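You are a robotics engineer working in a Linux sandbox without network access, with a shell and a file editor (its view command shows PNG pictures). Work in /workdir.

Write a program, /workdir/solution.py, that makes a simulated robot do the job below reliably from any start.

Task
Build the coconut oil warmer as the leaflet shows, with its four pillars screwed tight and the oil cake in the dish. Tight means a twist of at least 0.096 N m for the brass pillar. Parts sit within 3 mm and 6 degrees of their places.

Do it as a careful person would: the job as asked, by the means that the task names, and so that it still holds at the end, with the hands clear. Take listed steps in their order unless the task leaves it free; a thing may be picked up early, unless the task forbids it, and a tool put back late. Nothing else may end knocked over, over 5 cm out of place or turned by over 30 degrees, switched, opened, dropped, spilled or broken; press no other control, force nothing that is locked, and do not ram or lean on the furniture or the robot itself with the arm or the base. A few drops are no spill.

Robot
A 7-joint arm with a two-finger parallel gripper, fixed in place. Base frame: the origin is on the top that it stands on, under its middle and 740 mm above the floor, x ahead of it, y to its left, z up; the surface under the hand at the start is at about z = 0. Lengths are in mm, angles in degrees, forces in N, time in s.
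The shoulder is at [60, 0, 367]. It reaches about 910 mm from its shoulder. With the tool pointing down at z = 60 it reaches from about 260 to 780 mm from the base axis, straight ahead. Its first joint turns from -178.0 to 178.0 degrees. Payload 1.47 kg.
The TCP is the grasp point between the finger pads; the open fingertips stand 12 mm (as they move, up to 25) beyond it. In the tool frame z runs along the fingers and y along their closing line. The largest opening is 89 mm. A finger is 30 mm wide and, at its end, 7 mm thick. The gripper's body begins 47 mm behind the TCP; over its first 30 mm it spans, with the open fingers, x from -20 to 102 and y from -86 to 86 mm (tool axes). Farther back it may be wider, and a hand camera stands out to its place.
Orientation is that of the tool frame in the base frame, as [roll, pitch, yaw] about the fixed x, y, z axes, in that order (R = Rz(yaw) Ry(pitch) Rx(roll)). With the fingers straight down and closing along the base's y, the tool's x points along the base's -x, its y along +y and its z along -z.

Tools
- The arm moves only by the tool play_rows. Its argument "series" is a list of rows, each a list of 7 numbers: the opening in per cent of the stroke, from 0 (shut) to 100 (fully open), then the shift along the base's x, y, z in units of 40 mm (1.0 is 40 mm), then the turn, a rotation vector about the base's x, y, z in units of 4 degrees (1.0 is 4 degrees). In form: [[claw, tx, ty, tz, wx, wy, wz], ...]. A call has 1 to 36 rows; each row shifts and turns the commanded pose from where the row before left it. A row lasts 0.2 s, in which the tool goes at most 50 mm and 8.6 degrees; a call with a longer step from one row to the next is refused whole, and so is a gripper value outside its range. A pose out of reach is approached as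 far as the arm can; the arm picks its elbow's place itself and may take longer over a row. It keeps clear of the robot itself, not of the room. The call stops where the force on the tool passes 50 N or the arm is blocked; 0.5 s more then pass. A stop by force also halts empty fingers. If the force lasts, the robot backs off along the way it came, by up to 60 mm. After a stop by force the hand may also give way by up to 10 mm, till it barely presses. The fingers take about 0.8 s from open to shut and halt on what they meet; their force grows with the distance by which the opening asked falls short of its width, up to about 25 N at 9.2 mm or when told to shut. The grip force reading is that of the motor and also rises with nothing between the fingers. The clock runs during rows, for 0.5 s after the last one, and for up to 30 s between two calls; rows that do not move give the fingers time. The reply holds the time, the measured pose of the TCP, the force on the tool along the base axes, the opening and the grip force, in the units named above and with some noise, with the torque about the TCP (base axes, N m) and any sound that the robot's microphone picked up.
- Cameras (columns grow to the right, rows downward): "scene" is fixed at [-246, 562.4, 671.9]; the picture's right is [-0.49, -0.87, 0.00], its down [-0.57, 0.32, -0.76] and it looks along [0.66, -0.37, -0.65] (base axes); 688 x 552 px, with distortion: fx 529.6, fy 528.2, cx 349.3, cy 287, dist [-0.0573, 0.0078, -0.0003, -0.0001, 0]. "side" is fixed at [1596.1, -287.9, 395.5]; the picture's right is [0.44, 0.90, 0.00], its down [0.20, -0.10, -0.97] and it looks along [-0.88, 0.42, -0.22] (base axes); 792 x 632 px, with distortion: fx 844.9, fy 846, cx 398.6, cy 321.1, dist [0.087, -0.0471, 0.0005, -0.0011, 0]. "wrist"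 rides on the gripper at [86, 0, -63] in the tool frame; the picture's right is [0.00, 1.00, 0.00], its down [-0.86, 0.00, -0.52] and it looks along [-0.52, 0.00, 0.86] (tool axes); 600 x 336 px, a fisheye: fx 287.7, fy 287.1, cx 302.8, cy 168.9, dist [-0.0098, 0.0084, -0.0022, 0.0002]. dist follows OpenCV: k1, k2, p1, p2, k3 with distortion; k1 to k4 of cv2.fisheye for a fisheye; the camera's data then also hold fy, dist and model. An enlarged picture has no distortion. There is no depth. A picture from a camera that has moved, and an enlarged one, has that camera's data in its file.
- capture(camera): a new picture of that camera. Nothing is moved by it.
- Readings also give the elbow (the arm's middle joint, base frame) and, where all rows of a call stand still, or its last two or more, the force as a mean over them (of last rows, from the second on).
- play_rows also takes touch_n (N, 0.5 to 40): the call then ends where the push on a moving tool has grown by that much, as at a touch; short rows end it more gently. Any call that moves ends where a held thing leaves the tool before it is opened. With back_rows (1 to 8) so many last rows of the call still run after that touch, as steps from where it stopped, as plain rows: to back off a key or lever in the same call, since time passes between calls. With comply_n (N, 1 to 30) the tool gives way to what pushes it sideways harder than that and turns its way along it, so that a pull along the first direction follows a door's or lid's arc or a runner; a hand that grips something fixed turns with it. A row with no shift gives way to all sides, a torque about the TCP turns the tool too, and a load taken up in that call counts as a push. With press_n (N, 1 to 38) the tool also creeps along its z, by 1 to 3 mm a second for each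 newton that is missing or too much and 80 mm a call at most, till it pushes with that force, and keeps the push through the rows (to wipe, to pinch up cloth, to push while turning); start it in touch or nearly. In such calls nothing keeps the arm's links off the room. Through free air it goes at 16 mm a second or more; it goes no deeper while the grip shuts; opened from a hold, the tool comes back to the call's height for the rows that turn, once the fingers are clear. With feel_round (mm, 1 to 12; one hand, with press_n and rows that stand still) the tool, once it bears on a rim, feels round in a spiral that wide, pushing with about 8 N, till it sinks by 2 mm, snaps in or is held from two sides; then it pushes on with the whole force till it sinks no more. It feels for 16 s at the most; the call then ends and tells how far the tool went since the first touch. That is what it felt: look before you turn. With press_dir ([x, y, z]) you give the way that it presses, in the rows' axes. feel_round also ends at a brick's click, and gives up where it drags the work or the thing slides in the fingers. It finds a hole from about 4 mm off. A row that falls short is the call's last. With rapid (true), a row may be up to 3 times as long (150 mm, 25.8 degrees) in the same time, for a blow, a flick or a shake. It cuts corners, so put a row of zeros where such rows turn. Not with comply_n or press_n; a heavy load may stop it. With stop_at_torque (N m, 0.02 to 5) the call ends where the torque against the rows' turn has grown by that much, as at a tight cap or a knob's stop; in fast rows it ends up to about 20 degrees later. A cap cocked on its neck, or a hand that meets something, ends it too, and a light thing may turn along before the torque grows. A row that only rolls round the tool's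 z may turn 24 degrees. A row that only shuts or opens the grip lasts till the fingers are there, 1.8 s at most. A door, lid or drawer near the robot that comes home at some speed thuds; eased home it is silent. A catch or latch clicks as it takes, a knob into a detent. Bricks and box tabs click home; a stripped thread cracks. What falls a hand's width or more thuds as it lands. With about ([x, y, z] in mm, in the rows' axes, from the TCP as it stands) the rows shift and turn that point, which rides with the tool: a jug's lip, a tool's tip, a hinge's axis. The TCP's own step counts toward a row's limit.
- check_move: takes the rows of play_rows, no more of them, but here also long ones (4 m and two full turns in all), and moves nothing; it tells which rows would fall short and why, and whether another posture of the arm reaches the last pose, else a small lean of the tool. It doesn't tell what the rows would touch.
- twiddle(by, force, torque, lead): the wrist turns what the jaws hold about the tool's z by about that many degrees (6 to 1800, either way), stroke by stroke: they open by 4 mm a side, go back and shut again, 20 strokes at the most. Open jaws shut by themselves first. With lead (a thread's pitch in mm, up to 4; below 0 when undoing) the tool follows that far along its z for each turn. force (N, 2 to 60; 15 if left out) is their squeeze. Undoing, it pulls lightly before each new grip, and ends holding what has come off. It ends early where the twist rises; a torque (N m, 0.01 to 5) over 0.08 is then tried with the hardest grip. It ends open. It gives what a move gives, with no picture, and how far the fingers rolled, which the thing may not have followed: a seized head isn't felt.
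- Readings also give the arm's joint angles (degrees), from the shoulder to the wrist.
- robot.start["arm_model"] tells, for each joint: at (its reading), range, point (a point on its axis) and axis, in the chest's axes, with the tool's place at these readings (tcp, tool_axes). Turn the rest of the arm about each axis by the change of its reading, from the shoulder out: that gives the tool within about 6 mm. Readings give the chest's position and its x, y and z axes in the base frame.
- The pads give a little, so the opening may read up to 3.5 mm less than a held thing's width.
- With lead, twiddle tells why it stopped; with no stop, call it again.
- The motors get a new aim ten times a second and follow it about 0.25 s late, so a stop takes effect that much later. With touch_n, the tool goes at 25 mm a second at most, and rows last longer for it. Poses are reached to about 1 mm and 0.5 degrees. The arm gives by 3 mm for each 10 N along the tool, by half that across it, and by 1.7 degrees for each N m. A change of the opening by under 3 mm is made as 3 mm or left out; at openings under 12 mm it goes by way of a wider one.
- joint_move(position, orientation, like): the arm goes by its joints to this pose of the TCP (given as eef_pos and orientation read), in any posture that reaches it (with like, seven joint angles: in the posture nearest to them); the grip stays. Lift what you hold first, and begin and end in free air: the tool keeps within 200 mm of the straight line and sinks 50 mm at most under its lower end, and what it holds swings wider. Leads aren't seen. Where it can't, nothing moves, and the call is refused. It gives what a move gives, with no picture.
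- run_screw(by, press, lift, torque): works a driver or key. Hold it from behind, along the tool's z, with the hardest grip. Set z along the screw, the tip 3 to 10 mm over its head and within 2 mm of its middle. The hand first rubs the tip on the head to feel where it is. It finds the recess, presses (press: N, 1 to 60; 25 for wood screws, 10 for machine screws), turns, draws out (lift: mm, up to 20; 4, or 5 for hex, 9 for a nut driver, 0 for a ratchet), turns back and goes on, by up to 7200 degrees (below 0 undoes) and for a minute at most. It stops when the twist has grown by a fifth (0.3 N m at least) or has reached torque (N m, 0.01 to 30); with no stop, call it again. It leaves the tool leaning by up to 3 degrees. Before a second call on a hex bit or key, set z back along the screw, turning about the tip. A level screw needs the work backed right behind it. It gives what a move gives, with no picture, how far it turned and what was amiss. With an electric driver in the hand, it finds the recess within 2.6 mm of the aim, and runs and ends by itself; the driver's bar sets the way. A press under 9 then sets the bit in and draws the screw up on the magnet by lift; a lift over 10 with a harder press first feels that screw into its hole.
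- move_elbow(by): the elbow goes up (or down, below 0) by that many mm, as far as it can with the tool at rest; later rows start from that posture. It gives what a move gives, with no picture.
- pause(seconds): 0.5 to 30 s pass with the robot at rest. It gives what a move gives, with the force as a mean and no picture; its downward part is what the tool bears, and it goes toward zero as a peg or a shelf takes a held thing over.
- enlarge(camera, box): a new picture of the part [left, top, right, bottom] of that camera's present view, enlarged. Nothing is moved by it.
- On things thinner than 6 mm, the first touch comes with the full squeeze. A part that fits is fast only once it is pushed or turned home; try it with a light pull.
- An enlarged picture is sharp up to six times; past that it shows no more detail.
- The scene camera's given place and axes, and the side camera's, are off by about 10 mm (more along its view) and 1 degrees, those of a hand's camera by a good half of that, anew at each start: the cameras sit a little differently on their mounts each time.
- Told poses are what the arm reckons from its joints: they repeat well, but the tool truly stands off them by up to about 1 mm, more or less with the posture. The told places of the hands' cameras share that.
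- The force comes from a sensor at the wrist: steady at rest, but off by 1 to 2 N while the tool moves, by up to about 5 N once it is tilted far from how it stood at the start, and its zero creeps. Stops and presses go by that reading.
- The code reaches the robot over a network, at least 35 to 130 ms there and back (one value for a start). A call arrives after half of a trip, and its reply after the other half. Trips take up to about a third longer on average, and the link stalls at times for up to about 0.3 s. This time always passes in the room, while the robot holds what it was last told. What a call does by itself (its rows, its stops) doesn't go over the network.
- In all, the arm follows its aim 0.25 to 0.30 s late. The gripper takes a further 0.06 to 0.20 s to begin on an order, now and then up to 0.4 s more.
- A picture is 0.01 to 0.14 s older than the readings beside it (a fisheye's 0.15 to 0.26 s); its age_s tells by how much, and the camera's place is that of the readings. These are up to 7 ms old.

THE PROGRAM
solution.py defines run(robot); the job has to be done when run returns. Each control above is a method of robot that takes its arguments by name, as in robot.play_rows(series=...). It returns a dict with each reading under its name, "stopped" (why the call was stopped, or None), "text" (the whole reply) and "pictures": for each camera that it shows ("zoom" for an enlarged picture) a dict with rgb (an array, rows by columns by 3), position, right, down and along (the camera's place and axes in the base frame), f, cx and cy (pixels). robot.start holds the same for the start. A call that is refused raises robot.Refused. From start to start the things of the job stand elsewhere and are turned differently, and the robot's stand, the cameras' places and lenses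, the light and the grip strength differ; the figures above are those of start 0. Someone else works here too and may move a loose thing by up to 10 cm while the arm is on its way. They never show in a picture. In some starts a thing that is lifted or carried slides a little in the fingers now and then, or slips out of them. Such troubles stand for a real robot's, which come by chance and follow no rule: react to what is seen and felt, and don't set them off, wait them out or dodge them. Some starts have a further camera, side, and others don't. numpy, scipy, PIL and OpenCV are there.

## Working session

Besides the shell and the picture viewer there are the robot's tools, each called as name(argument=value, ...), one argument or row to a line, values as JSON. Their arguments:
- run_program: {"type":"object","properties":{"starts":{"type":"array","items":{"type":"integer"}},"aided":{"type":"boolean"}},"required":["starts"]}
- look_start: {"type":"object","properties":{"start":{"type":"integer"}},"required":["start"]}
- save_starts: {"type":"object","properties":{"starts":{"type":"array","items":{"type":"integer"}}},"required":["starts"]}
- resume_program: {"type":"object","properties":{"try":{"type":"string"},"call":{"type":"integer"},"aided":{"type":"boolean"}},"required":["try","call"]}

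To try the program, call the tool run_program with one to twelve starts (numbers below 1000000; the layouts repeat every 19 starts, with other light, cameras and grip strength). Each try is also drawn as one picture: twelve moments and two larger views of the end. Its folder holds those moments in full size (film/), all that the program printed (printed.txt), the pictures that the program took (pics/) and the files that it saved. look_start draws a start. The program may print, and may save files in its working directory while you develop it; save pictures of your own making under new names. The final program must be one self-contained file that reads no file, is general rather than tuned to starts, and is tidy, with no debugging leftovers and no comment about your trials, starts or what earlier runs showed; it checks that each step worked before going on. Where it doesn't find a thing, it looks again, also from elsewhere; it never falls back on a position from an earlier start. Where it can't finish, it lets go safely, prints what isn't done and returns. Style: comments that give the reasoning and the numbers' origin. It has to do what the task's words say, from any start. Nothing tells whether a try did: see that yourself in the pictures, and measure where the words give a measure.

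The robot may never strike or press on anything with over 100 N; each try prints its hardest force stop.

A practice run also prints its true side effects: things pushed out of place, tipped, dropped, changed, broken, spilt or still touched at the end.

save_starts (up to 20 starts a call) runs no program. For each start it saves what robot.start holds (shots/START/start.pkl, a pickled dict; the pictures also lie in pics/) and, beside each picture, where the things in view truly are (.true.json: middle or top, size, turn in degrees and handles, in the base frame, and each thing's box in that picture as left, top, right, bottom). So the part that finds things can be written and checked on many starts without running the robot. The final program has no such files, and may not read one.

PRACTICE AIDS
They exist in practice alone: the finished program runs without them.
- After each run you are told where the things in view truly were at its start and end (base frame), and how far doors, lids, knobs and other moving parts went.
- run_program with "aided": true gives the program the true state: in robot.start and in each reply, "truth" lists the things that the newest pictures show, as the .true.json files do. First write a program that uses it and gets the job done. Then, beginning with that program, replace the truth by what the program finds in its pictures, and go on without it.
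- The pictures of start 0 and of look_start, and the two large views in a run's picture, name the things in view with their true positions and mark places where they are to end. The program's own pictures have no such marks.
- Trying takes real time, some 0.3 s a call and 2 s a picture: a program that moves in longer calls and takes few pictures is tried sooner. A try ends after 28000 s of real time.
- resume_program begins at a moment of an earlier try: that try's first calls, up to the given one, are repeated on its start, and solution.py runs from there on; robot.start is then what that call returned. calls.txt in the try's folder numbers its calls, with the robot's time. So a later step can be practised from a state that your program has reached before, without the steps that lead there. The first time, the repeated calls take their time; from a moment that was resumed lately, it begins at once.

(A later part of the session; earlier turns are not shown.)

```bash
cd /workdir/dev; cat p3.py
```

```text
# ------------------------------------------------------------------------------ the arm

SHOULDER = np.array([60.0, 0.0, 367.0])
UPPER_ARM, FOREARM = 297.7, 351.2       # from the arm model: shoulder to elbow to wrist


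def tool_turn(yaw, tilt=0.0):
    """Fingers down and camera toward `yaw`; a tilt leans the fingers that way too."""
    return turn(z=yaw) @ turn(y=-tilt) @ turn(x=180)


def polar(pose):
    """A tool pose as radius, azimuth and height, yaw from that azimuth, and two tilts."""
    azimuth = heading(pose[:3, 3] - SHOULDER)
    roll, pitch, yaw = Rotation.from_matrix((pose @ turn(x=180))[:3, :3]).as_euler("xyz", True)
    radius = np.linalg.norm(pose[:2, 3] - SHOULDER[:2])
    return np.array([radius, azimuth, pose[2, 3], wrap(yaw - azimuth), -pitch, roll])


def from_polar(radius, azimuth, height, yaw=0.0, tilt=0.0, roll=0.0):
    place = SHOULDER * [1, 1, 0] + radius * toward(azimuth) + [0, 0, height]
    return shift(*place) @ tool_turn(azimuth + yaw, tilt) @ turn(x=roll)


def forearm(pose):
    """Elbow and wrist for a tool pose with the elbow up, or None if that is out of reach.

    The wrist lies 247 mm behind the TCP and 76 mm in toward the shoulder. It can be 135
    to 649 mm from the shoulder, and the last joint turns 175 degrees either way. A wall may
    be close behind the stand, so the elbow must not lean back beyond the stand.
    """
    _, azimuth, _, yaw, _, _ = polar(pose)
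    along, outward = pose[:3, 2], toward(azimuth)
    aside = outward - (outward @ along) * along
    wrist = pose[:3, 3] - 247 * along - 76 * aside / np.linalg.norm(aside)
    span = np.linalg.norm(wrist - SHOULDER)
    off_base = 140 - 115 * ramp(wrist[2], 450, 570)
    if not 155 < span < 643 or (wrist - SHOULDER) @ outward < off_base or abs(yaw) > 162:
        return None
    line = (wrist - SHOULDER) / span
    up = np.array([0, 0, 1]) - line[2] * line
    run = (UPPER_ARM ** 2 - FOREARM ** 2 + span ** 2) / (2 * span)
    elbow = SHOULDER + run * line + np.sqrt(UPPER_ARM ** 2 - run ** 2) * up / np.linalg.norm(up)
    return (elbow, wrist) if (elbow - SHOULDER) @ outward > -105 else None


def blend(start, end, share):
    pose = turn(*share * turn_between(start, end)) @ start
    pose[:3, 3] = start[:3, 3] + share * (end[:3, 3] - start[:3, 3])
    return pose


def stride(start, end):
    """How far the hand's outer parts go between two polar poses: sideways, and in all."""
    change = end - start
    arc = np.radians(change[..., 1]) * (start[..., 0] + end[..., 0]) / 2
    sideways = np.hypot(change[..., 0], arc) + 1.7 * np.linalg.norm(change[..., 3:], axis=-1)
    return sideways, np.hypot(sideways, change[..., 2])


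class Arm:
    """Moves the arm through poses and takes its pictures."""

    def __init__(self, robot):
        self.robot, self.hand = robot, Thing("hand")
        self.lens = robot.start["pictures"]["wrist"]
        # The TCP's readings stand off the camera's told places by a fixed mm or so.
        self.offset = (told_pose(self.lens) @ inverse(CAMERA))[:3, 3] - robot.start["eef_pos"]
        self._read(robot.start)
        self.aim, self.claw, self.mount = self.pose, 100.0, np.eye(4)

    @property
    def pose(self):
        return self.hand.pose

    @property
    def opening(self):
        return self.reading["width"]

    def _read(self, reading):
        self.reading, pose = reading, shift(*self.offset + reading["eef_pos"])
        pose[:3, :3] = Rotation.from_euler("xyz", reading["orientation"], degrees=True).as_matrix()
        self.hand.put(pose)
        return reading

    def act(self, control, **arguments):
        """Runs a control that leaves the tool where it sees fit."""
        reply = self._read(getattr(self.robot, control)(**arguments))
        self.aim = self.pose
        return reply

    def _rows(self, poses):
        return [[self.claw, *((b[:3, 3] - a[:3, 3]) / 40).tolist(), *(turn_between(a, b) / 4).tolist()]
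                for a, b in zip(poses, poses[1:])]

    def reaches(self, path):
        """The arm's own word on a path, which is thinned to the rows that one call takes."""
        series = self._rows([self.aim] + path[::-(len(path) // 36 + 1)][::-1])
        return "every row is in reach" in self.robot.check_move(series=series)["text"]

    def follow(self, path, step=40.0, **guard):
        """Goes along a path, `step` mm a row and gently at its ends. Returns why it stopped, if so."""
        path = [self.aim] + path
        lengths = np.cumsum([0] + [1e-6 + max(np.linalg.norm(b[:3, 3] - a[:3, 3]) / step,
                                              np.linalg.norm(turn_between(a, b)) / 8)
                                   for a, b in zip(path, path[1:])])
        paces = np.ones(int(lengths[-1]) + 1)
        if step > 10:
            paces = np.r_[0.3, 0.7, paces[1:], 0.6, 0.3, 0.1] if lengths[-1] > 0.2 else paces
        marks = np.interp(np.cumsum(paces) / paces.sum() * lengths[-1], lengths, range(len(path)))
        legs = np.minimum(marks.astype(int), len(path) - 2)
        rows = self._rows([self.aim] + [blend(path[i], path[i + 1], mark - i)
                                        for i, mark in zip(legs, marks)])
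        for first in range(0, len(rows), 36):
            stopped = self.act("play_rows", series=rows[first:first + 36], **guard)["stopped"]
            if stopped:
                return stopped
        # The joints stick by some tenths of a mm, so only half of what is left is a lasting error.
        if apart(self.pose, path[-1]) < 2:
            self.aim = blend(path[-1], self.pose, 0.5)
        return None

    def go(self, path, step=40.0, **guard):
        """Like `follow`, but it has to arrive. After a press the arm's own aim is some mm off."""
        for way in (path, path[-1:], path[-1:]):
            stopped = self.follow(way, step, **guard)
            if stopped:
                raise Trouble(f"a move was stopped: {stopped}")
            if apart(self.pose, path[-1]) < 2.5:
                return
        raise Trouble("the arm fell short of a pose")

    def raise_elbow(self):
        """The elbow drifts sideways from move to move, which may be toward the wall."""
        sideways = toward(polar(self.pose)[1] + 90)
        if abs((self.reading["elbow"] - SHOULDER) @ sideways) > 50:
            self.act("move_elbow", by=100)

    def settle(self, pose, points):
        """Goes to a pose nearby till these points of the tool frame are within 0.35 mm, seen from above."""
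        for _ in range(4):
            self.go([pose])
            if np.abs(carry(self.pose, points) - carry(pose, points))[:, :2].max() < 0.35:
                break

    def grip(self, opening):
        """Opens the fingers so wide, or shuts them with all their force if told 0."""
        claw = float(np.clip(100 * opening / OPEN, 0, 100))
        if claw != self.claw:
            self.claw = claw
            self._read(self.robot.play_rows(series=[[claw, 0, 0, 0, 0, 0, 0]]))

    def rest(self):
        """Waits till a picture, which is up to 0.26 s old, shows the arm standing still."""
        self._read(self.robot.pause(seconds=0.5))

    def _view(self, picture):
        self.hand.put(told_pose(picture) @ inverse(CAMERA))
        balls = hand_balls(self.opening)
        balls[:, :3] = carry(self.pose, balls[:, :3])
        return View(picture, self.mount, balls)

    def wide_view(self):
        return self._view(self.robot.capture(camera="wrist")["pictures"]["wrist"])

    def close_up(self, thing, margin):
        """An enlarged picture of a thing's place and so many mm round it; None if out of view."""
        ring = [(thing.radius + margin) * toward(angle) + [0, 0, z]
                for angle in range(0, 360, 30) for z in (-margin / 2, thing.height + margin / 2)]
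        return self.enlarge(carry(thing.pose, np.array(ring)))

    def enlarge(self, points):
        pixels = project(self.lens, self.pose @ CAMERA @ self.mount, points)
        # Beyond 45 degrees from its axis an enlarged picture would be stretched out of use.
        low, high = np.clip([pixels.min(0), pixels.max(0)], [70, 0], [530, 336])
        if (high - low).min() < 15:
            return None
        reply = self.robot.enlarge(camera="wrist", box=[*low.tolist(), *high.tolist()])
        return self._view(reply["pictures"]["zoom"])
```

```bash
cd /workdir/dev; cat p4.py
```

```text
# ------------------------------------------------------------------------------ keeping clear

ROOM = 22.0             # kept round the hand on its way, for what the shapes leave out
OVER_LOOSE = 175.0      # a TCP this high clears the racked brush (133 mm) with the fingertips


class World:
    """What stands where, and how much room it leaves."""

    def __init__(self, hand):
        self.hand = hand
        self.loose = [Thing(kind) for kind in LOOKS]
        fixtures = [Thing("leaflet"), Thing("rest"), Thing("stand", np.eye(4))]
        self.things = self.loose + fixtures
        self.things += [Thing(kind, shift(x, y, RACK_FLOOR), self["rack"]) for kind, x, y in RACK_PLACES]
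        self.table = []         # places where things have lain, so where the table surely is

    def __getitem__(self, kind):
        return next(thing for thing in self.things if thing.kind == kind)

    @property
    def held(self):
        return next((thing for thing in self.things if thing.on is self.hand), None)

    def known(self, but=None):
        """The things whose poses are known, without `but` and what rides on it."""
        return [thing for thing in self.things if thing.pose is not None and not thing.rides(but)]

    def fit(self, view, thing, reach, pivot=None):
        riders = [other for other in self.things if other is not thing and other.rides(thing)]
        return match(view, thing, riders, self.known(but=thing), reach, pivot)

    def room(self, poses, balls, but=None):
        """At each tool pose, the balls' least gap from things and wall, and from the table."""
        centres = np.array([carry(pose, balls[:, :3]) for pose in poses])
        things = [thing for thing in self.known(but=self.hand) if thing is not but]
        gaps, leaflet = clearance(things, centres, 80.0), self["leaflet"].pose
        if leaflet is not None:
            # The leaflet has its back to the wall, which is 290 mm or more behind its foot.
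            behind = (centres - leaflet[:3, 3]) @ toward(heading(leaflet[:, 0]) + 90)
            gaps = np.minimum(gaps, 280 - behind)
        return (gaps - balls[:, 3]).min(1), (centres[..., 2] - balls[:, 3]).min(1)

    def arm_fits(self, poses):
        """Whether the poses are in reach, with the 55 mm thick forearm clear of the leaflet."""
        links = [forearm(pose) for pose in poses]
        if any(link is None for link in links):
            return False
        leaflet = [thing for thing in self.known() if thing.kind == "leaflet"]
        return clearance(leaflet, np.linspace(*np.swapaxes(links, 0, 1), 8), 80.0).min() > 65

    def routes(self, start, goal, balls):
        """Clear ways between two tool poses, each as a list of legs, the best first.

        The legs join points over either end and in the middle of the arm's reach, where the
        tool can turn and tilt freely. A load is carried low, in case it slips. The empty
        hand rather goes over the tallest loose thing, in case that has been moved.
        """
        a, b = polar(start), polar(goal)
        nodes = [end + [0, 0, rise, 0, 0, 0] for rise in range(0, 220, 24) for end in (a, b)]
        for share, radius, height in itertools.product((0, 0.5, 1), (330, 440, 560), range(150, 420, 50)):
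            node = a + share * (b - a)
            nodes.append(np.r_[radius, node[1], height, node[3:]])

        def gaps(poses):
            return np.minimum(*self.room(poses, balls))

        # Near its ends a way may be as tight as they are, and has to open out from there.
        leaving, arriving = np.minimum(gaps([start, goal]) - 1, 6)

        def clear(steps):
            poses = [from_polar(*step) for step in steps]
            needed = np.minimum(leaving + stride(a, steps)[0] / 2, arriving + stride(b, steps)[0] / 2)
            inner = [pose for pose in poses[::2] if apart(pose, start) > 30]
            return ((not inner or self.arm_fits(inner))
                    and (gaps(poses) >= np.minimum(needed, ROOM)).all())

        nodes = np.array(nodes[:2] + [node for node in nodes[2:] if clear(node[None])])
        sideways, lengths = stride(nodes[:, None], nodes)
        heights = (nodes[:, None, 2] + nodes[:, 2]) / 2
        toll = heights / 150 if self.held else 2 * ramp(OVER_LOOSE - heights, 0, 50)
        costs, legs = lengths + toll * sideways + 30, {}
        while True:
            totals, onward = dijkstra(costs, indices=1, return_predecessors=True)
            if np.isinf(totals[0]):
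                return
            hops, here = [], 0
            while here != 1:
                hops.append((here, onward[here]))
                here = onward[here]
            for i, j in hops:
                if (i, j) not in legs:
                    steps = np.linspace(nodes[i], nodes[j], int(lengths[i, j] / 12) + 2)
                    legs[i, j] = [from_polar(*step) for step in steps[1:]] if clear(steps) else None
            blocked = [hop for hop in hops if legs[hop] is None]
            if not blocked:
                yield [legs[hop] for hop in hops]
            for i, j in blocked or [max(hops, key=lambda hop: lengths[hop])]:
                costs[i, j] = costs[j, i] = np.inf

    def free_spots(self):
        """Bare places between those where things have lain, the roomiest in easy reach first."""
        spots = np.array([a + share * (b - a) for a, b in itertools.combinations(self.table, 2)
                          for share in np.linspace(0, 1, 9)])
        gaps = np.min([clearance(self.known(but=self.hand), spots + [0, 0, z], 110.0)
                       for z in (8, 80)], 0)
        radii = np.linalg.norm((spots - SHOULDER)[:, :2], axis=1)
        merits = gaps - np.maximum(np.abs(radii - 500) - 100, 0) / 2
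        for _ in range(3):
            spot = spots[merits.argmax()]
            yield spot
            merits[np.linalg.norm(spots - spot, axis=1) < 80] = -np.inf


# ------------------------------------------------------------------------------ looking about

SURE = 0.65             # right fits bear out 0.75 or more of their edges, wrong ones under 0.6


class Scout:
    """Takes the arm from place to place, and keeps the world's poses true to its pictures."""

    def __init__(self, robot, arm, world):
        self.arm, self.world, self.slate = arm, world, world["slate"]
        self.calibrated = False
        # The scene camera is aimed at the middle of the work, well clear of the walls.
        scene = robot.start["pictures"]["scene"]
        place, along = np.array(scene["position"]), np.array(scene["along"])
        self.middle = heading(place - along * place[2] / along[2] - SHOULDER)

    def try_travel(self, goal, opening=OPEN):
        """Goes to a pose and comes to rest there. False, and no move, if there is no clear way."""
        arm, load = self.arm, self.world.held
        if load is None:
            extra = hand_balls(opening)
        else:
            skin = carry(load.local, load.skin()[::2])
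            extra = np.column_stack([skin, np.ones(len(skin))])
        routes = self.world.routes(arm.aim, goal, np.vstack([hand_balls(arm.opening), extra]))
        for legs in itertools.islice(routes, 12):
            if arm.reaches(sum(legs, [])):
                if load is None:
                    arm.claw = 100 * opening / OPEN
                for leg in legs:
                    arm.go(leg, 32.0 if load else 45.0)
                arm.raise_elbow()
                arm.rest()
                return True
        return False

    def travel(self, goal, opening=OPEN):
        if not self.try_travel(goal, opening):
            raise Trouble("there is no clear way for the arm")

    @staticmethod
    def lookout(radius, azimuth, yaw=0.0):
        """A pose from which the camera looks down on a place from about 0.5 m."""
        return from_polar(np.interp(radius, [150, 700], [375, 590]), azimuth, 400, yaw,
                          tilt=np.interp(radius, [150, 560], [8, 31]) * (yaw == 0))

    def lookouts(self, near=None):
        """Over a place and from either side of it, then all round."""
        if near is not None:
            radius, azimuth = polar(shift(*near))[:2]
            yield self.lookout(radius, azimuth)
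            for side in (1, -1):
                yield self.lookout(radius, azimuth + 14 * side, 70 * side)
        for aside, radius in itertools.product((0, 25, -25, 55, -55, 85, -85), (230, 640)):
            yield self.lookout(radius, self.middle + aside)

    def sight(self, thing, margin=12.0):
        """Corrects the place of a thing that stands flat. False, and no change, if it isn't there."""
        view, before = self.arm.close_up(thing, margin + 4), thing.local
        if view and self.world.fit(view, thing, [margin, margin, 0, 0, 0, 5 * (not thing.round)]) > SURE:
            return True
        thing.local = before
        return False

    def sight_askew(self, part, reach, pivot=None):
        """Like `sight`, for a part that may lean or lie."""
        view, before = self.arm.close_up(part, 16), part.local
        pivot = part.pose @ shift(z=part.height / 2) if pivot is None else pivot
        if view and self.world.fit(view, part, reach, pivot) > SURE:
            return True
        part.local = before
        return False

    def identify(self, pose, kind):
        """Takes a close-up of a patch and gives its place to the thing that fits it best."""
        world, (colour, _, _, period) = self.world, LOOKS[kind]
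        pose = shift(z=REST_TOP * (kind == "plate")) @ pose
        view, trials = self.arm.close_up(Thing(kind, pose), 20), []
        if view is None:
            return
        rivals = [world[kind]] if period else [thing for thing in world.loose if thing.round
                                               and thing.on is None and colour_of(thing) == colour]
        for rival, spin in itertools.product(rivals, (0, 180) if period == 180 else (0,)):
            before, rival.local = rival.local, pose @ turn(z=spin)
            support = world.fit(view, rival, [16, 16, 0, 0, 0, 7 * bool(period)])
            if not self.calibrated:
                support = world.fit(view, rival, [3, 3, 14, 2, 2, 1])
            trials.append((support, rival, rival.pose))
            rival.local = before
        support, winner, pose = max(trials, key=lambda trial: trial[0])
        if support > SURE and winner.pose is None:
            winner.put(pose)
            world.table.append(pose[:3, 3] * [1, 1, 0])
            if kind == "plate":
                world["rest"].put(shift(z=-REST_TOP) @ pose)

    def spot(self, view, thing):
        """Looks in a wide picture, and closer where it seems so, for a thing upright on the table."""
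        for pose in candidates(view, thing.kind):
            covered = view.hidden(pose[None, :3, 3] + [0, 0, 10], self.world.known())[0]
            if thing.pose is None and not covered:
                self.identify(pose, thing.kind)

    def spot_fallen(self, view, part, likely):
        """Looks for a part in any attitude: where it was last, then wherever its colour shows."""
        others = self.world.known()
        patches = stray_patches(view, part, self.slate, [t for t in others if t is not self.slate])
        patches.sort(key=lambda patch: np.linalg.norm(patch - part.last_seen))
        finds = []
        for place in [part.last_seen * [1, 1, 0]] + patches[:3]:
            span = 50 + np.hypot(part.radius, part.height / 2)
            view = self.arm.enlarge(place + list(itertools.product((-span, span), (-span, span), (0, 110))))
            if view is None:
                continue
            for pose in likely + resting_poses(view, part, others, place, 44):
                part.put(pose)
                reach = [4, 4, 4, 10, 10, 5 * (not part.round)]
                support = self.world.fit(view, part, reach, pose @ shift(z=part.height / 2))
                body = part.middle() + 0.7 * (carry(part.pose, part.skin()) - part.middle())
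                if support > SURE and view.share(colour_of(part), body[None]).mean() > -0.3:
                    finds.append((support, part.pose))
                part.put(None)
            if any(support > 0.85 for support, _ in finds):
                break
        if finds:
            part.put(max(finds, key=lambda find: find[0])[1])

    def search(self, things, likely=()):
        """Finds those of the things that are missing. `likely` are poses to try for a fallen one."""
        def missing():
            return [thing for thing in things if thing.local is None]

        for lookout in self.lookouts(missing()[0].last_seen) if missing() else ():
            if not self.try_travel(lookout):
                continue
            view = self.arm.wide_view()
            for thing in missing():
                if thing.kind in LOOKS:
                    self.spot(view, thing)
            for thing in missing():
                if thing.kind in GRIPS and thing.last_seen is not None and self.slate.local is not None:
                    self.spot_fallen(view, thing, list(likely))
            if not missing():
                return
        if missing():
            raise Trouble(f"the {missing()[0].kind} is nowhere to be seen")

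    def review(self):
        """After a touch that wasn't expected, checks the loose things round the hand."""
        place = self.arm.pose[:3, 3] * [1, 1, 0]
        if self.try_travel(next(self.lookouts(place))):
            for thing in self.world.loose:
                if (thing.on is None and thing.pose is not None and lean(thing.pose) < 1
                        and apart(thing.pose, shift(*place)) < 200 and not self.sight(thing)):
                    thing.lose()

    def unfold(self):
        """Rises over the leaflet, goes to the middle and takes a plain elbow-up posture there."""
        arm = self.arm
        high, last_joint = polar(arm.pose), arm.reading["joint angles"][6]
        high[2:4] = 400, wrap(high[3] + last_joint) - last_joint
        arm.follow([from_polar(*high)])
        arm.follow([from_polar(*step) for step in np.linspace(high, [400, self.middle, 400, 0, 0, 0], 20)])
        goal = from_polar(400, self.middle, 400)
        arm.act("joint_move", position=(goal[:3, 3] - arm.offset).tolist(),
                orientation=Rotation.from_matrix(goal[:3, :3]).as_euler("xyz", True).tolist(),
                like=[self.middle, -15, 0, 120, 0, 75, 0])

    def calibrate(self):
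        """Measures the camera's mount, which is off by up to 12 mm and a degree, on the slate.

        Turning the hand on the spot shows where the camera is about the tool's axis;
        two views from aside show how it is turned.
        """
        arm, slate = self.arm, self.slate
        slate.put(None)
        self.search([slate])
        radius, azimuth = polar(slate.pose)[:2]
        aside, views = np.degrees(80 / radius), []
        for swing, height, yaw in ((aside, 300, 0), (-aside, 300, 0),
                                   (0, 170, 0), (0, 170, -115), (0, 170, 115)):
            self.travel(from_polar(radius, azimuth + swing, height, yaw))
            views.append(arm.close_up(slate, 10))
        for _ in range(2):
            flat = shift(*slate.pose[:2, 3]) @ turn(z=heading(slate.pose[:, 0]))
            sightings = []
            for view in views:
                slate.put(flat)
                self.world.fit(view, slate, [24, 24, 0, 0, 0, 4])
                if self.world.fit(view, slate, [3, 3, 14, 2, 2, 1]) > SURE:
                    sightings.append((view, slate.pose))
            if len(sightings) < 3:
                break
            mount, miss = measure_mount(sightings, slate)
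            for view in views:
                view.mount = mount
        if len(sightings) < len(views) or miss > 0.5:
            raise Trouble("the camera's mount can't be measured")
        arm.mount, self.calibrated = mount, True

    def survey(self):
        """Finds the loose things and the leaflet, which tells where the wall is."""
        views = []
        for lookout in itertools.islice(self.lookouts(), 2):
            self.travel(lookout)
            views.append(self.arm.wide_view())
            for thing in self.world.loose:
                if thing.pose is None:
                    self.spot(views[-1], thing)
        self.world["leaflet"].put(find_leaflet(views))
```

```bash
cd /workdir/dev; cat p5.py
```

```text
# ------------------------------------------------------------------------------ the job

# How each part is gripped: its width there, and the fingertips' height over its underside.
# Low parts are held high, so that the fingers stay over the rims that they go into. The
# plate is wider than the hand opens, so one finger goes into its middle hole.
GRIPS = {"pillar": (18, 56), "cup": (43.4, 5.5), "tealight": (36.6, 7), "chimney": (58, 34),
         "plate": (41.6, -3), "dish": (58, 22), "cake": (40, 10), "lid": (16, 16.5),
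         "dipper": (20, 88), "brush": (16, 96)}
PLATE_GRIP_OFFSET = 38.2        # from the plate's middle to midway between those fingers
HOVER = 80.0            # from so far back along the fingers a part is in mid-picture
STEEPEST = 52.0         # a tool tilted further has its body or camera on the table
TIGHT = 0.16            # N m: well over the 0.096 asked, to allow for the sensor's error
MISHAPS = 7             # so many troubles in one step mean that it can't be done


class Seat:
    """A part's pose on its host, how deep it sinks into its fit there, and how far above
    that it may be let go where the fingers can't follow."""

    def __init__(self, host, local, depth=0, fall=0):
        self.host, self.local, self.depth, self.fall = host, local, depth, fall

    @property
    def pose(self):
        return self.local if self.host is None else self.host.pose @ self.local

    def holds(self, part):
        """Whether the part is there, to the 3 mm and 6 degrees that the task allows."""
        return apart(part.pose, self.pose) < 3 and lean(part.pose) < 6


def grasp_pose(part, yaw, tilt, bite=0.0):
    """The tool pose that grips a part; the tilt is about the closing line, so the pads lie flat."""
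    width, tips = GRIPS[part.kind]
    pose = part.pose @ shift(z=tips) @ tool_turn(yaw, tilt)
    # A tilted finger has a low corner. Gripping near it keeps it off the table.
    if part.kind == "plate":
        return pose @ shift(7 * pose[2, 0], PLATE_GRIP_OFFSET, bite - fingertip(width))
    return pose @ shift(np.clip(30 * pose[2, 0], -10, 10), 0, bite - fingertip(width))


def awkwardness(pose):
    """A cost for tilting the tool, above all sideways, and for turning the last joint far."""
    _, _, _, yaw, tilt, roll = polar(pose)
    if 180 - lean(pose) > STEEPEST:
        return np.inf
    return abs(tilt) * (1 + abs(np.sin(np.radians(yaw)))) + tilt ** 2 / 60 + 2 * abs(roll) + abs(yaw) / 40


class Job:
    def __init__(self, robot):
        self.robot, self.arm = robot, Arm(robot)
        self.world = World(self.arm.hand)
        self.scout = Scout(robot, self.arm, self.world)
        self.slate = self.world["slate"]
        self.taken_from = None

    def cheapest(self, trials, weigh):
        """Of (cost, choice), the cheapest that has room and that the arm says it can reach.

        `weigh` turns a choice into its further cost, its tool poses and its outcome, or None.
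        """
        queue = sorted((cost, n, choice, None) for n, (cost, choice) in enumerate(trials) if cost < np.inf)
        while queue:
            cost, n, choice, poses = heapq.heappop(queue)
            if poses is None:
                weighed = weigh(*choice)
                if weighed:
                    heapq.heappush(queue, (cost + weighed[0], n, weighed[2], weighed[1]))
                continue
            way = np.linspace(polar(self.arm.aim), polar(poses[0]), 6)
            if self.arm.reaches([from_polar(450, *step[1:]) for step in way] + poses):
                return choice
        return None

    # ---- taking a part

    def choose_grasp(self, part):
        """The tool's pose in the part's frame, and its opening.

        Tool and grip are as upright as reach and room allow. A part on its side is thus
        taken aslant, so that the tool can stand it up by tilting as far the other way.
        """
        width, world = GRIPS[part.kind][0], self.world
        bites = (8, 5.5, 3, 0) if lean(part.pose) > 20 else (0, -2.5, -5)

        def weigh(yaw, tilt):
            for bite, gap in itertools.product(bites, (8, 4)):
                grasp = grasp_pose(part, yaw, tilt, bite)
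                poses = [grasp @ shift(z=-back) for back in (HOVER, 45, 25, 10, 0)] + [shift(z=30) @ grasp]
                if not world.arm_fits(poses[::4] + poses[5:]):
                    return None
                balls = hand_balls(width + 2 * gap)
                gaps, floor = (np.min(room) for room in world.room(poses, balls, but=part))
                own = clearance([part], carry(grasp, balls[:, :3])) - balls[:, 3]
                if gaps > 2.5 and floor > 1.5 and own.min() > -1:
                    cost = 2 * max(0, 12 - gaps) + 8 - gap + 8 * (bites[0] - bite)
                    return cost, poses, (inverse(part.pose) @ grasp, width + 2 * gap)
            return None

        angles = itertools.product(range(0, 360, 10 if part.round else 90), range(-140, 141, 5))
        choice = self.cheapest([(awkwardness(grasp_pose(part, yaw, tilt)) + tilt ** 2 / 60, (yaw, tilt))
                                for yaw, tilt in angles], weigh)
        if choice is None:
            raise Trouble(f"the hand has no way to the {part.kind}")
        return choice

    def locate(self, part):
        """Looks at a part from the pose before its grip, and gives it up for lost if it isn't there."""
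        scout, rack = self.scout, self.world["rack"]
        if part.on is rack:
            if not scout.sight(rack):
                return rack.lose()
            # The rack's holes are loose enough for a lean of 12 degrees.
            seen = scout.sight_askew(part, [1.5, 1.5, 0, 13, 13, 0], part.pose)
        elif lean(part.pose) < 0.01:
            seen = scout.sight(part)
        else:
            seen = scout.sight_askew(part, [6, 6, 6, 8, 8, 4 * (not part.round)])
        if not seen:
            part.lose()

    def reach_for(self, grasp):
        """Goes the last stretch along the fingers, ready to stop at a touch."""
        arm = self.arm
        arm.go([grasp @ shift(z=-HOVER)])
        if not arm.follow([grasp], 5.0, touch_n=6):
            arm.settle(grasp, np.zeros((1, 3)))
        elif apart(arm.pose, grasp) < 4:
            arm.go([arm.pose @ shift(z=-1)])
        else:
            raise Trouble("the fingers met something on their way down")

    def pick(self, part):
        """Takes a part, unless it turns out not to be where it was thought."""
        arm, (width, tips) = self.arm, GRIPS[part.kind]
        grasp, opening = self.choose_grasp(part)
        self.scout.travel(part.pose @ grasp @ shift(z=-HOVER), opening)
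        expected = part.pose @ grasp
        self.locate(part)
        if part.pose is None or apart(part.pose @ grasp, expected) > 7:
            return
        self.reach_for(part.pose @ grasp)
        # The cake would keep a dent from 7 N on, and the force grows by 2.7 N a mm.
        arm.grip(width - 2.3 if part.kind == "cake" else 0)
        arm.rest()
        if not self.feels(part) or arm.opening > width + 5:
            raise Trouble(f"the fingers closed to {arm.opening} mm on the {part.kind}")
        self.taken_from = part.pose
        way_out = part.pose[:3, 2] if part.on else np.array([0, 0, 1])
        # The fingers have centred the part between them.
        centre = 0 if part.round else PLATE_GRIP_OFFSET + (width - arm.opening) / 2
        local = inverse(arm.pose) @ part.pose
        part.on, part.local = arm.hand, shift(y=-centre - carry(local, np.array([0, 0, tips]))[1]) @ local
        arm.go([shift(*30 * way_out) @ arm.aim], 6.0)
        arm.rest()
        self.check_hold(part)

    def feels(self, part):
        """Shut on nothing the motor still pushes, and the cake's light grip doesn't shut further."""
        return self.arm.opening > GRIPS[part.kind][0] - 6 and self.arm.reading["gripper_force"] > 2

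    def check_hold(self, part):
        """Sees how a part lies in the fingers, where it may have slid or swung."""
        if not self.feels(part):
            raise Trouble(f"the {part.kind} has slipped out")
        view, before = self.arm.close_up(part, 10), part.local
        pivot = self.arm.pose @ shift(z=fingertip(self.arm.opening) - 8)
        trials = [(SURE, before)]
        for reach in ([4, 1, 4, 1.5, 4], [12, 1, 12, 1.5, 20]):
            part.local = before
            trials.append((self.world.fit(view, part, [*reach, 2 * (not part.round)], pivot), part.local))
            if trials[-1][0] > 0.8:
                break
        part.local = max(trials, key=lambda trial: trial[0])[1]

    # ---- seating a part

    def hand_at(self, part, seat, spin, fall):
        return shift(z=fall) @ seat.pose @ turn(z=spin) @ inverse(part.local)

    def choose_seating(self, part, seats):
        """A seat, the part's turn about its axis and its fall, for which the hand has room."""
        world, shut, opened = self.world, hand_balls(self.arm.opening), hand_balls(self.arm.opening + 9)

        def weigh(seat, spin):
            for fall in range(seat.fall + 1):
                goal = self.hand_at(part, seat, spin, fall)
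                poses = [shift(z=up) @ goal for up in (HOVER, 45, 25, 10, 0)]
                poses += [goal @ shift(z=-back) for back in (25, HOVER)]
                if not world.arm_fits(poses[::2]):
                    return None
                gaps, floor = world.room(poses, np.vstack([shut, opened]))
                if min(gaps.min(), floor.min()) > 0.7:
                    return 3 * fall + 2 * max(0, 12 - gaps[:4].min()), poses, (seat, spin, fall)
            return None

        spins = itertools.product(seats, range(0, 360, 10 if part.round else 90))
        return self.cheapest([(awkwardness(self.hand_at(part, *choice, 0)), choice) for choice in spins], weigh)

    def lower(self, part, seat, spin, fall):
        """Lowers a part into its seat by touch. False if it came to rest higher."""
        arm = self.arm
        goal = self.hand_at(part, seat, spin, fall)
        feet = [(0, 0, 0)] if part.round else [(*corner, 0) for corner in CORNERS]
        above = max(seat.depth - fall, 0) + 3
        arm.go([shift(z=arm.pose[2, 3] - goal[2, 3]) @ goal])
        arm.go([shift(z=above + 12) @ goal], 15.0)
        if arm.follow([shift(z=above) @ goal], 3.0, touch_n=5):
            return False
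        arm.settle(shift(z=above) @ goal, carry(part.local, np.array(feet, float)))
        arm.follow([shift(z=-2.0 * (fall == 0)) @ goal], 1.5, touch_n=4)
        if arm.pose[2, 3] - goal[2, 3] > 2.5 and self.feels(part) and seat.host and not fall:
            arm.act("play_rows", series=[[arm.claw, 0, 0, 0, 0, 0, 0]] * 5,
                    press_n=8, feel_round=3, press_dir=[0, 0, -1])
        return arm.pose[2, 3] - goal[2, 3] < 2.5 and self.feels(part)

    def withdraw(self):
        self.arm.go([self.arm.pose @ shift(z=-25)], 6.0)
        self.arm.go([self.arm.aim @ shift(z=25 - HOVER)], 20.0)
        self.arm.rest()

    def place(self, part, seats):
        """Brings the held part to one of the seats. False if its grip suits none of them."""
        arm, scout = self.arm, self.scout
        choice = self.choose_seating(part, seats)
        if choice is None:
            return False
        seat, spin, _ = choice
        expected = self.hand_at(part, *choice)
        scout.travel(shift(z=HOVER) @ expected)
        self.check_hold(part)
        if seat.host and not scout.sight(self.slate):
            self.slate.lose()
            return True
        if seat.host not in (None, self.slate):
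            scout.sight(seat.host, 1.5)
        goal = self.hand_at(part, *choice)
        # After a slide in the fingers, the room round the hand has to be judged anew.
        if apart(goal, expected) > 3 or np.linalg.norm(turn_between(goal, expected)) > 3:
            return True
        if not self.lower(part, *choice):
            raise Trouble(f"the {part.kind} won't go down into its place")
        off = np.clip(part.pose[:2, 3] - seat.pose[:2, 3], -1, 1) * (part.kind != "pillar")
        part.put(shift(*off) @ seat.pose @ turn(z=spin), seat.host)
        arm.grip(arm.opening + 9)
        self.withdraw()
        return True

    def put_down(self, part):
        """Sets a part on the table for a new grip: upright if the hand can, else on its side."""
        spots = [shift(*spot) for spot in self.world.free_spots()]
        lying = [spot @ turn(z=yaw) @ shift(z=part.radius) @ turn(y=90) @ shift(z=-part.height / 2)
                 for spot in spots for yaw in range(0, 360, 30)]
        if not any(self.place(part, [Seat(None, pose) for pose in poses]) for poses in (spots, lying)):
            raise Trouble(f"there is no way to put the {part.kind} down")

    def confirm(self, part, seat):
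        """Whether a look shows the part in its seat. What isn't seen there counts as lost."""
        scout = self.scout
        if apart(self.arm.pose, seat.pose) > 250:
            scout.travel(next(scout.lookouts(seat.pose[:3, 3])))
        # A part that was found in its seat after a fall is taken to sit flat there.
        spin = heading(part.pose[:, 0]) - heading(seat.pose[:, 0])
        off = part.pose[:2, 3] - seat.pose[:2, 3]
        part.put(shift(*off) @ seat.pose @ turn(z=spin), seat.host)
        if not scout.sight(self.slate):
            self.slate.lose()
        elif not scout.sight(part, 2.5):
            part.lose()
        return part.pose is not None and seat.holds(part)

    def screw_down(self, pillar, seat):
        """Grips a pillar that stands on its stud from straight above, and turns it till it is tight."""
        arm = self.arm
        pillar.put(seat.pose, self.slate)

        def weigh(yaw):
            poses = [grasp_pose(pillar, yaw, 0) @ shift(z=-back) for back in (HOVER, 0)]
            return (0, poses, yaw) if self.world.arm_fits(poses) else None

        yaw = self.cheapest([(awkwardness(grasp_pose(pillar, yaw, 0)), [yaw]) for yaw in range(0, 360, 10)], weigh)
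        if yaw is None:
            raise Trouble("the hand can't stand upright over a pillar")
        self.scout.travel(grasp_pose(pillar, yaw, 0) @ shift(z=-HOVER), GRIPS["pillar"][0] + 16)
        if not self.scout.sight(self.slate):
            return self.slate.lose()
        self.reach_for(grasp_pose(pillar, yaw, 0))
        # The thread takes four turns, and one call makes three.
        for _ in range(4):
            reply = arm.act("twiddle", by=1800, force=15, torque=TIGHT, lead=1)
            arm.claw = 100 * arm.opening / OPEN
            if "rose to the torque" in reply["text"]:
                seat.local = shift(*seat.local[:2, 3], SLATE_TOP)
                pillar.put(seat.pose, self.slate)
                return self.withdraw()
        raise Trouble("a pillar doesn't get tight")

    # ---- the steps

    def advance(self, part, seat):
        """Does what comes next for a part. True once it is seen where it belongs."""
        likely = [pose for pose in (self.taken_from, seat.host.pose is not None and seat.pose)
                  if isinstance(pose, np.ndarray)]
        self.scout.search([thing for thing in self.world.things if thing.kind not in ("rest", "leaflet")], likely)
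        if part is self.world.held:
            if not self.place(part, [seat]):
                self.put_down(part)
        elif not seat.holds(part):
            self.pick(part)
        elif self.confirm(part, seat):
            if part.kind != "pillar" or seat.local[2, 3] == SLATE_TOP:
                return True
            self.screw_down(part, seat)
        return False

    def recover(self):
        """Backs off after a trouble, and takes note of what is no longer where it was."""
        arm, part = self.arm, self.world.held
        arm.act("pause", seconds=1)
        if part and self.feels(part):
            arm.follow([shift(z=25) @ arm.pose], 6.0, touch_n=8)
            return
        if part:
            part.lose()
        if arm.opening > 3 and arm.reading["gripper_force"] > 2:
            arm.grip(arm.opening + 9)
        if arm.pose[2, 3] < 250:
            arm.follow([arm.pose @ shift(z=-HOVER)], 8.0)
            if not part and self.scout.calibrated:
                self.scout.review()

    def persist(self, action):
        """Repeats an action till it says that it is done, and recovers from its troubles."""
        mishaps = 0
        for _ in range(5 * MISHAPS):
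            try:
                if action():
                    return
            except (Trouble, self.robot.Refused):
                mishaps += 1
                if mishaps == MISHAPS:
                    raise
                self.recover()
        raise Trouble("it keeps coming out wrong")

    def prepare(self):
        if not self.scout.calibrated:
            self.scout.unfold()
            self.scout.calibrate()
        self.scout.survey()
        self.scout.search(self.world.loose)
        return True

    def steps(self):
        """The leaflet's steps in their order, each as a part and its seat."""
        world, slate = self.world, self.slate
        pillars = [thing for thing in world.things if thing.kind == "pillar"]
        steps = [(pillar, Seat(slate, shift(*stud, 24), 6)) for pillar, stud in zip(pillars, STUDS)]
        steps += [(world["cup"], Seat(slate, shift(*RING, SLATE_TOP), 4)),
                  (world["tealight"], Seat(world["cup"], shift(z=6), 8, fall=8)),
                  (world["chimney"], Seat(slate, shift(*RING, SLATE_TOP), 14)),
                  (world["plate"], Seat(slate, shift(*RING, SLATE_TOP + 78), 11)),
                  (world["dish"], Seat(world["plate"], shift(z=-2), 10)),
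                  (world["cake"], Seat(world["dish"], shift(z=16), 26, fall=28)),
                  (world["lid"], Seat(world["dish"], shift(z=37), 5))]
        return steps + [(world[kind], Seat(slate, shift(*at, 22), 24)) for kind, at in SOCKETS.items()]

    def build(self):
        left = self.steps()
        try:
            self.persist(self.prepare)
            while left:
                self.persist(lambda: self.advance(*left[0]))
                left.pop(0)
        except (Trouble, self.robot.Refused) as trouble:
            print(f"Stopped, because {trouble}. Not in place:", ", ".join(part.kind for part, _ in left))


def run(robot):
    Job(robot).build()
```

```bash
cd /workdir/dev; cat tail.py; cat t5.py; cat mk.sh; cat sh.py
```

```text
# ======== practice only
import pickle, traceback, time
np.set_printoptions(legacy='1.25',precision=2,suppress=True,linewidth=200)
_LOG=open('log.txt','w'); _D=[]; _J=[None]; _N=[0]
def log(*a):
    print(f"{_J[0].arm.reading['t']:6.1f}" if _J[0] else '',*a,file=_LOG,flush=True)
class Spy:
    def __init__(s,r): s.r=r; s.start=r.start; s.Refused=r.Refused
    def __getattr__(s,n):
        def f(**k):
            r=getattr(s.r,n)(**k); _N[0]+=1
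            if n in('twiddle',) or r.get('stopped') or (n=='check_move' and 'every row is in reach' not in r['text']) or 'sound' in r['text'] or 'feel_round' in k:
                log(f'   #{_N[0]}',n,{a:b for a,b in k.items() if a!='series'},' | '.join(l for l in r['text'].split('\n') if not l.startswith(('chest','elbow','t:','gripper_f','joint','orientation','mean f','torque'))).replace('the force on the tool changed by as much as was asked','TOUCH').replace("; the commanded pose now lies on the row's line, as far along as the tool got",'')[:520])
            return r
        return f
_match=match
def match(view,thing,riders,others,reach,pivot=None):
    p0=thing.pose; s=_match(view,thing,riders,others,reach,pivot); p1=thing.pose
    F=p0 if pivot is None else pivot; F=np.eye(4) if pivot is None else F
    if not hasattr(view,'id'): view.id=_N[0]+1000*sum(d['id']%1000==_N[0] for d in _D); _D.append(dict(id=view.id,pic=view.picture,mount=view.mount,balls=view.balls,fits=[],hand=_J[0].arm.pose,width=_J[0].arm.opening))
    held=thing.on is _J[0].arm.hand
    [d for d in _D if d['id']==view.id][0]['fits'].append(dict(kind=thing.kind,p0=p0,p1=p1,s=s,held=held,reach=list(reach),pivot=pivot,riders=[(r.kind,r.pose) for r in riders],others=[(r.kind,r.pose) for r in others]))
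    if reach[0] not in (24,) and not (reach[2]==14) and (reach[3]!=10 or s>.6): log(f"   #{view.id} fit {thing.kind}{' HELD' if held else ''} {s:.2f} d",(p1[:3,3]-p0[:3,3])@F[:3,:3],'rot',turn_between(p0,p1)@F[:3,:3],'at',p1[:3,3].round(1))
    return s
def _wrap(cls,name,after=None):
    f=getattr(cls,name)
    def g(self,*a,**k):
        t=time.time()
        try: r=f(self,*a,**k)
        except Trouble as e:
            if not hasattr(e,'seen'): e.seen=1; log(f'#{_N[0]}',name,'TROUBLE',str(e)[:90]); print(round(_J[0].arm.reading['t']),name,*[x.kind for x in a if isinstance(x,Thing)],str(e).replace('a move was stopped: stopped in row','')[:40])
            raise
        o=after(self,*a,r)
        if o is not None: log(f'#{_N[0]}',name,*[x.kind for x in a if isinstance(x,Thing)],o,f'({time.time()-t:.0f}s)')
        return r
    setattr(cls,name,g)
_st=lambda s,*a:f"{polar(s.arm.pose).round(0)} w{s.arm.opening} g{s.arm.reading['gripper_force']} e{(s.arm.reading['elbow']-SHOULDER)@toward(polar(s.arm.pose)[1]+90):.0f}"
_wrap(Job,'choose_grasp',lambda s,p,r:f"{polar(p.pose@r[0]).round()} open {r[1]} theta {180-lean(r[0]):.0f}")
_wrap(Job,'choose_seating',lambda s,p,seats,r:f"{polar(s.hand_at(p,*r)).round()} fall {r[2]} {'' if r[0].host else 'RELAY'}" if r else 'NONE')
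for n in 'pick recover screw_down'.split(): _wrap(Job,n,_st)
_wrap(Job,'advance',lambda s,p,seat,r:f"DONE off {(p.pose[:3,3]-seat.pose[:3,3])}" if r else None)
_wrap(Job,'lower',lambda s,part,seat,spin,fall,r:f"{r} off {part.pose[:3,3]-seat.pose[:3,3]} lean {lean(part.pose):.1f} F {s.arm.reading['wrist_force']}")
_wrap(Scout,'calibrate',lambda s,r:f"{s.arm.mount[:3,3]} {turn_between(np.eye(4),s.arm.mount)}")
_wrap(Scout,'try_travel',lambda s,*a:None if a[-1] else f'NO WAY {polar(s.arm.aim).round()} {polar(a[0]).round()}')
_wrap(Scout,'spot_fallen',lambda s,v,p,l,r:'not found' if p.pose is None else f'FOUND {p.middle()} lean {lean(p.pose):.0f}')
_wrap(Job,'prepare',lambda s,r:{t.kind:(*t.pose[:2,3].round().astype(int).tolist(),round(heading(t.pose[:,0]))) for t in s.world.things[:10] if t.pose is not None})
_init=Job.__init__
def _i(self,robot): _init(self,robot); _J[0]=self
Job.__init__=_i
_run=run
def run(robot):
    t=time.time()
    try: _run(Spy(robot))
    except Exception as e:
        print('END',repr(e)[:200]); log('END',repr(e),[f'{f.name}:{f.lineno}' for f in traceback.extract_tb(e.__traceback__) if f.name not in 'gf'])
        robot.capture(camera='wrist'); robot.capture(camera='scene')
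    finally:
        for d in _D: d['pic']={**d['pic'],'rgb':cv2.imencode('.jpg',d['pic']['rgb'],[1,97,cv2.IMWRITE_JPEG_SAMPLING_FACTOR,cv2.IMWRITE_JPEG_SAMPLING_FACTOR_444])[1]}
        pickle.dump(_D,open('fits.pkl','wb')); print('sim',_J[0].arm.reading['t'],'real',round(time.time()-t))
exec(open('final.py').read())
from tr import *
import time,sys
np.set_printoptions(precision=0,suppress=True,linewidth=170)
NM={'slate':'slate base','plate':'top plate','cup':'candle cup','chimney':'glass chimney','dish':'teal dish','lid':'teal lid','tealight':'tealight','cake':'coconut oil cake'}
class R:
    def __init__(s,d): s.start=d
    def check_move(s,series): assert len(series)<=36; return {'text':'every row is in reach'}
def setup(s):
    T={t['name']:t for t in truth(s)}; J=Job(R(start(s))); P=lambda t:shift(*t['centre'][:2])@turn(z=t['yaw']); W=J.world; A=J.arm
    for k,n in NM.items():
        if n in T: W[k].put(shift(z=12*(k=='plate'))@P(T[n])); W.table.append(P(T[n])[:3,3])
    W['rack'].put(P(T['round brush'])@shift(y=-28))
    if W['plate'].pose is not None: W['rest'].put(shift(z=-12)@W['plate'].pose)
    if 'leaflet' in T: W['leaflet'].put(P(T['leaflet'])@shift(y=-96.5)@turn(x=-30))
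    J.legs=0
    def go(path,*a,**k): A.hand.put(path[-1]); A.aim=path[-1]; J.legs+=1
    A.go=go; A.rest=A.raise_elbow=lambda:0; go([J.scout.lookout(640,J.scout.middle)]); return J
def wid(J,w): J.arm.reading={**J.arm.reading,'width':w}
def take(J,part):
    A=J.arm; g,op=J.choose_grasp(part); g=part.pose@g; o=''
    if not J.scout.try_travel(g@shift(z=-HOVER),op): o+='NOWAY1'
    gap=J.world.room([g],hand_balls(op),but=part)[0][0]; A.go([g]); part.put(part.pose,A.hand); wid(J,GRIPS[part.kind][0]); A.go([shift(z=30)@g]); t=180-lean(g)
    return o+(f"(t{t:.0f},y{polar(g)[3]:.0f})" if t>1 else '')+(f'g{gap:.0f}' if gap<6 else '')+('' if op-GRIPS[part.kind][0]>15 else 'n')
def put(J,part,seats):
    A=J.arm; c=J.choose_seating(part,seats)
    if c is None: return None
    g=J.hand_at(part,*c); o='' if J.scout.try_travel(shift(z=HOVER)@g) else 'NOWAY2'
    part.put(c[0].pose@turn(z=c[1]),c[0].host); wid(J,A.opening+9); A.go([g@shift(z=-HOVER)]); return o+(f'f{c[2]}' if c[2] else '')
if __name__=='__main__':
  for s in ([int(a) for a in sys.argv[1:]] or S):
    J=setup(s); o=f'{s}:'; t0=time.time()
    for part,seat in J.steps():
        if part.pose is None: o+=f' {part.kind}?'; part.put(seat.pose,seat.host); continue
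        o+=' '+part.kind[:3]
        try: o+=take(J,part)
        except Trouble: o+=f' NOGRASP r={polar(part.pose)[0]:.0f}'; part.put(seat.pose,seat.host); continue
        r=put(J,part,[seat]); o+='RELAY' if r is None else r
        part.put(seat.pose if part.kind!='pillar' else shift(z=-4)@seat.pose,seat.host)
    print(o,J.legs,f'{time.time()-t0:.0f}s',flush=True)
cd /workdir/dev; cat p1.py p2.py p3.py p4.py p5.py > final.py; if [ "$1" = final ]; then cp final.py ../solution.py; else cat final.py tail.py $1 > ../solution.py; fi; python3 -c "exec(open('final.py').read())"
import sys,pickle,glob
exec(open('/workdir/dev/final.py').read())
from mont import mont
np.set_printoptions(precision=2,suppress=True,linewidth=170)
def load(run):
    D=pickle.load(open(glob.glob(f'/workdir/runs/{run}*')[0]+'/fits.pkl','rb')) if not run.endswith('pkl') else pickle.load(open(run,'rb'))
    return D
def vw(d):
    p=dict(d['pic']); p['rgb']=cv2.imdecode(p['rgb'],1); return View(p,d['mount'],d['balls'])
def draw(v,things,others=[],k=2):
    im=cv2.resize(v.picture['rgb'][...,::-1],None,fx=k,fy=k,interpolation=cv2.INTER_CUBIC)
    if things:
      for u in v.project(v.outline(things,others)[0]): cv2.circle(im,(int((u[0]*k+(k-1)/2)*16),int((u[1]*k+(k-1)/2)*16)),40,(255,0,255),-1,cv2.LINE_AA,4)
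    return im
TH=lambda L:[Thing(k,p) for k,p in L]
if __name__=='__main__':
    D={d['id']:d for d in load(sys.argv[1]+'/fits.pkl' if '/' in sys.argv[1] else sys.argv[1])}; ims=[]
    for i in sys.argv[4:]:
        d=D[int(i)]; f=d['fits'][-1] if d['fits'] else None
        im=draw(vw(d),[Thing(f['kind'],f['p1'])]+TH(f['riders']),TH(f['others'])) if f else draw(vw(d),[])
        cv2.putText(im,i,(10,50),0,1.6,(0,0,255),3); ims.append(im)
    mont(ims,'/workdir/v/a.png',int(sys.argv[2]),int(sys.argv[3]))
```

View /workdir/start0/pics/000_scene.png

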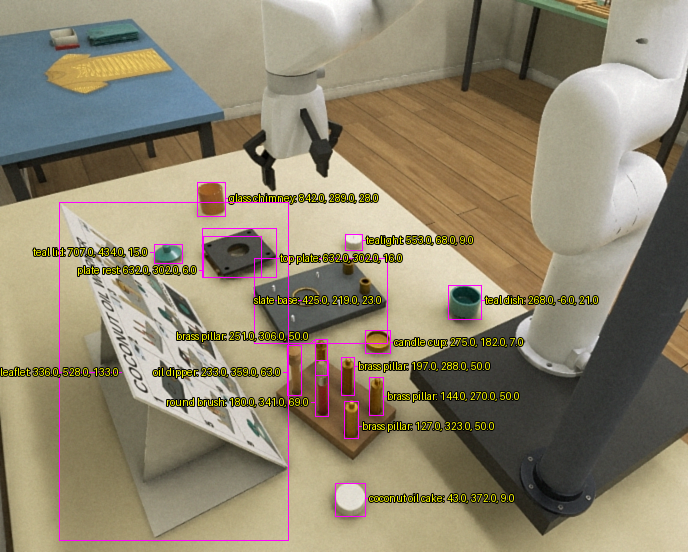

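```bash
cd /workdir; ls v runs | head -80; cat dev/tr.py; cat dev/mont.py
```

```text
runs:
002_start0
003_start3
004_start0
005_start0
006_start0
007_start2
007_start3
007_start4
007_start5
007_start6
007_start7
008_start0
008_start12
008_start5
009_start0
010_start0
011_start0
011_start12
011_start18
011_start3
011_start5
011_start6
012_start6
013_start6
014_start6
015_start0
015_start12
015_start18
015_start3
015_start5
015_start6

v:
a.png
b.png
leaf.png
scenes0.png
scenes1.png
scenes2.png
import json,glob,pickle,numpy as np
def truth(s):
    T={}
    for f in glob.glob(f'/workdir/shots/{s}/pics/*.true.json'):
        for t in json.load(open(f))['things']: T[(t['name'],tuple(t['centre']))]=t
    return list(T.values())
def start(s): return pickle.load(open(f'/workdir/shots/{s}/start.pkl','rb'))
S=[0]+list(range(2,19))
import sys, cv2, numpy as np
def mont(files,out,cols=4,w=500):
    ims=[]
    for f in files:
        im=cv2.imread(f) if isinstance(f,str) else f
        im=cv2.resize(im,(w,int(im.shape[0]*w/im.shape[1])),interpolation=cv2.INTER_AREA if im.shape[1]>w else cv2.INTER_CUBIC)
        if isinstance(f,str): cv2.putText(im,f.split('/')[-1][:-4],(4,16),0,.5,(0,0,255),1)
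        ims.append(im)
    h=max(i.shape[0] for i in ims)
    ims=[np.pad(i,((0,h-i.shape[0]),(0,0),(0,0))) for i in ims]
    while len(ims)%cols: ims.append(np.zeros_like(ims[0]))
    cv2.imwrite(out,np.vstack([np.hstack(ims[i:i+cols]) for i in range(0,len(ims),cols)]))
if __name__=='__main__':
    mont(sys.argv[4:],sys.argv[1],int(sys.argv[2]),int(sys.argv[3]))
```

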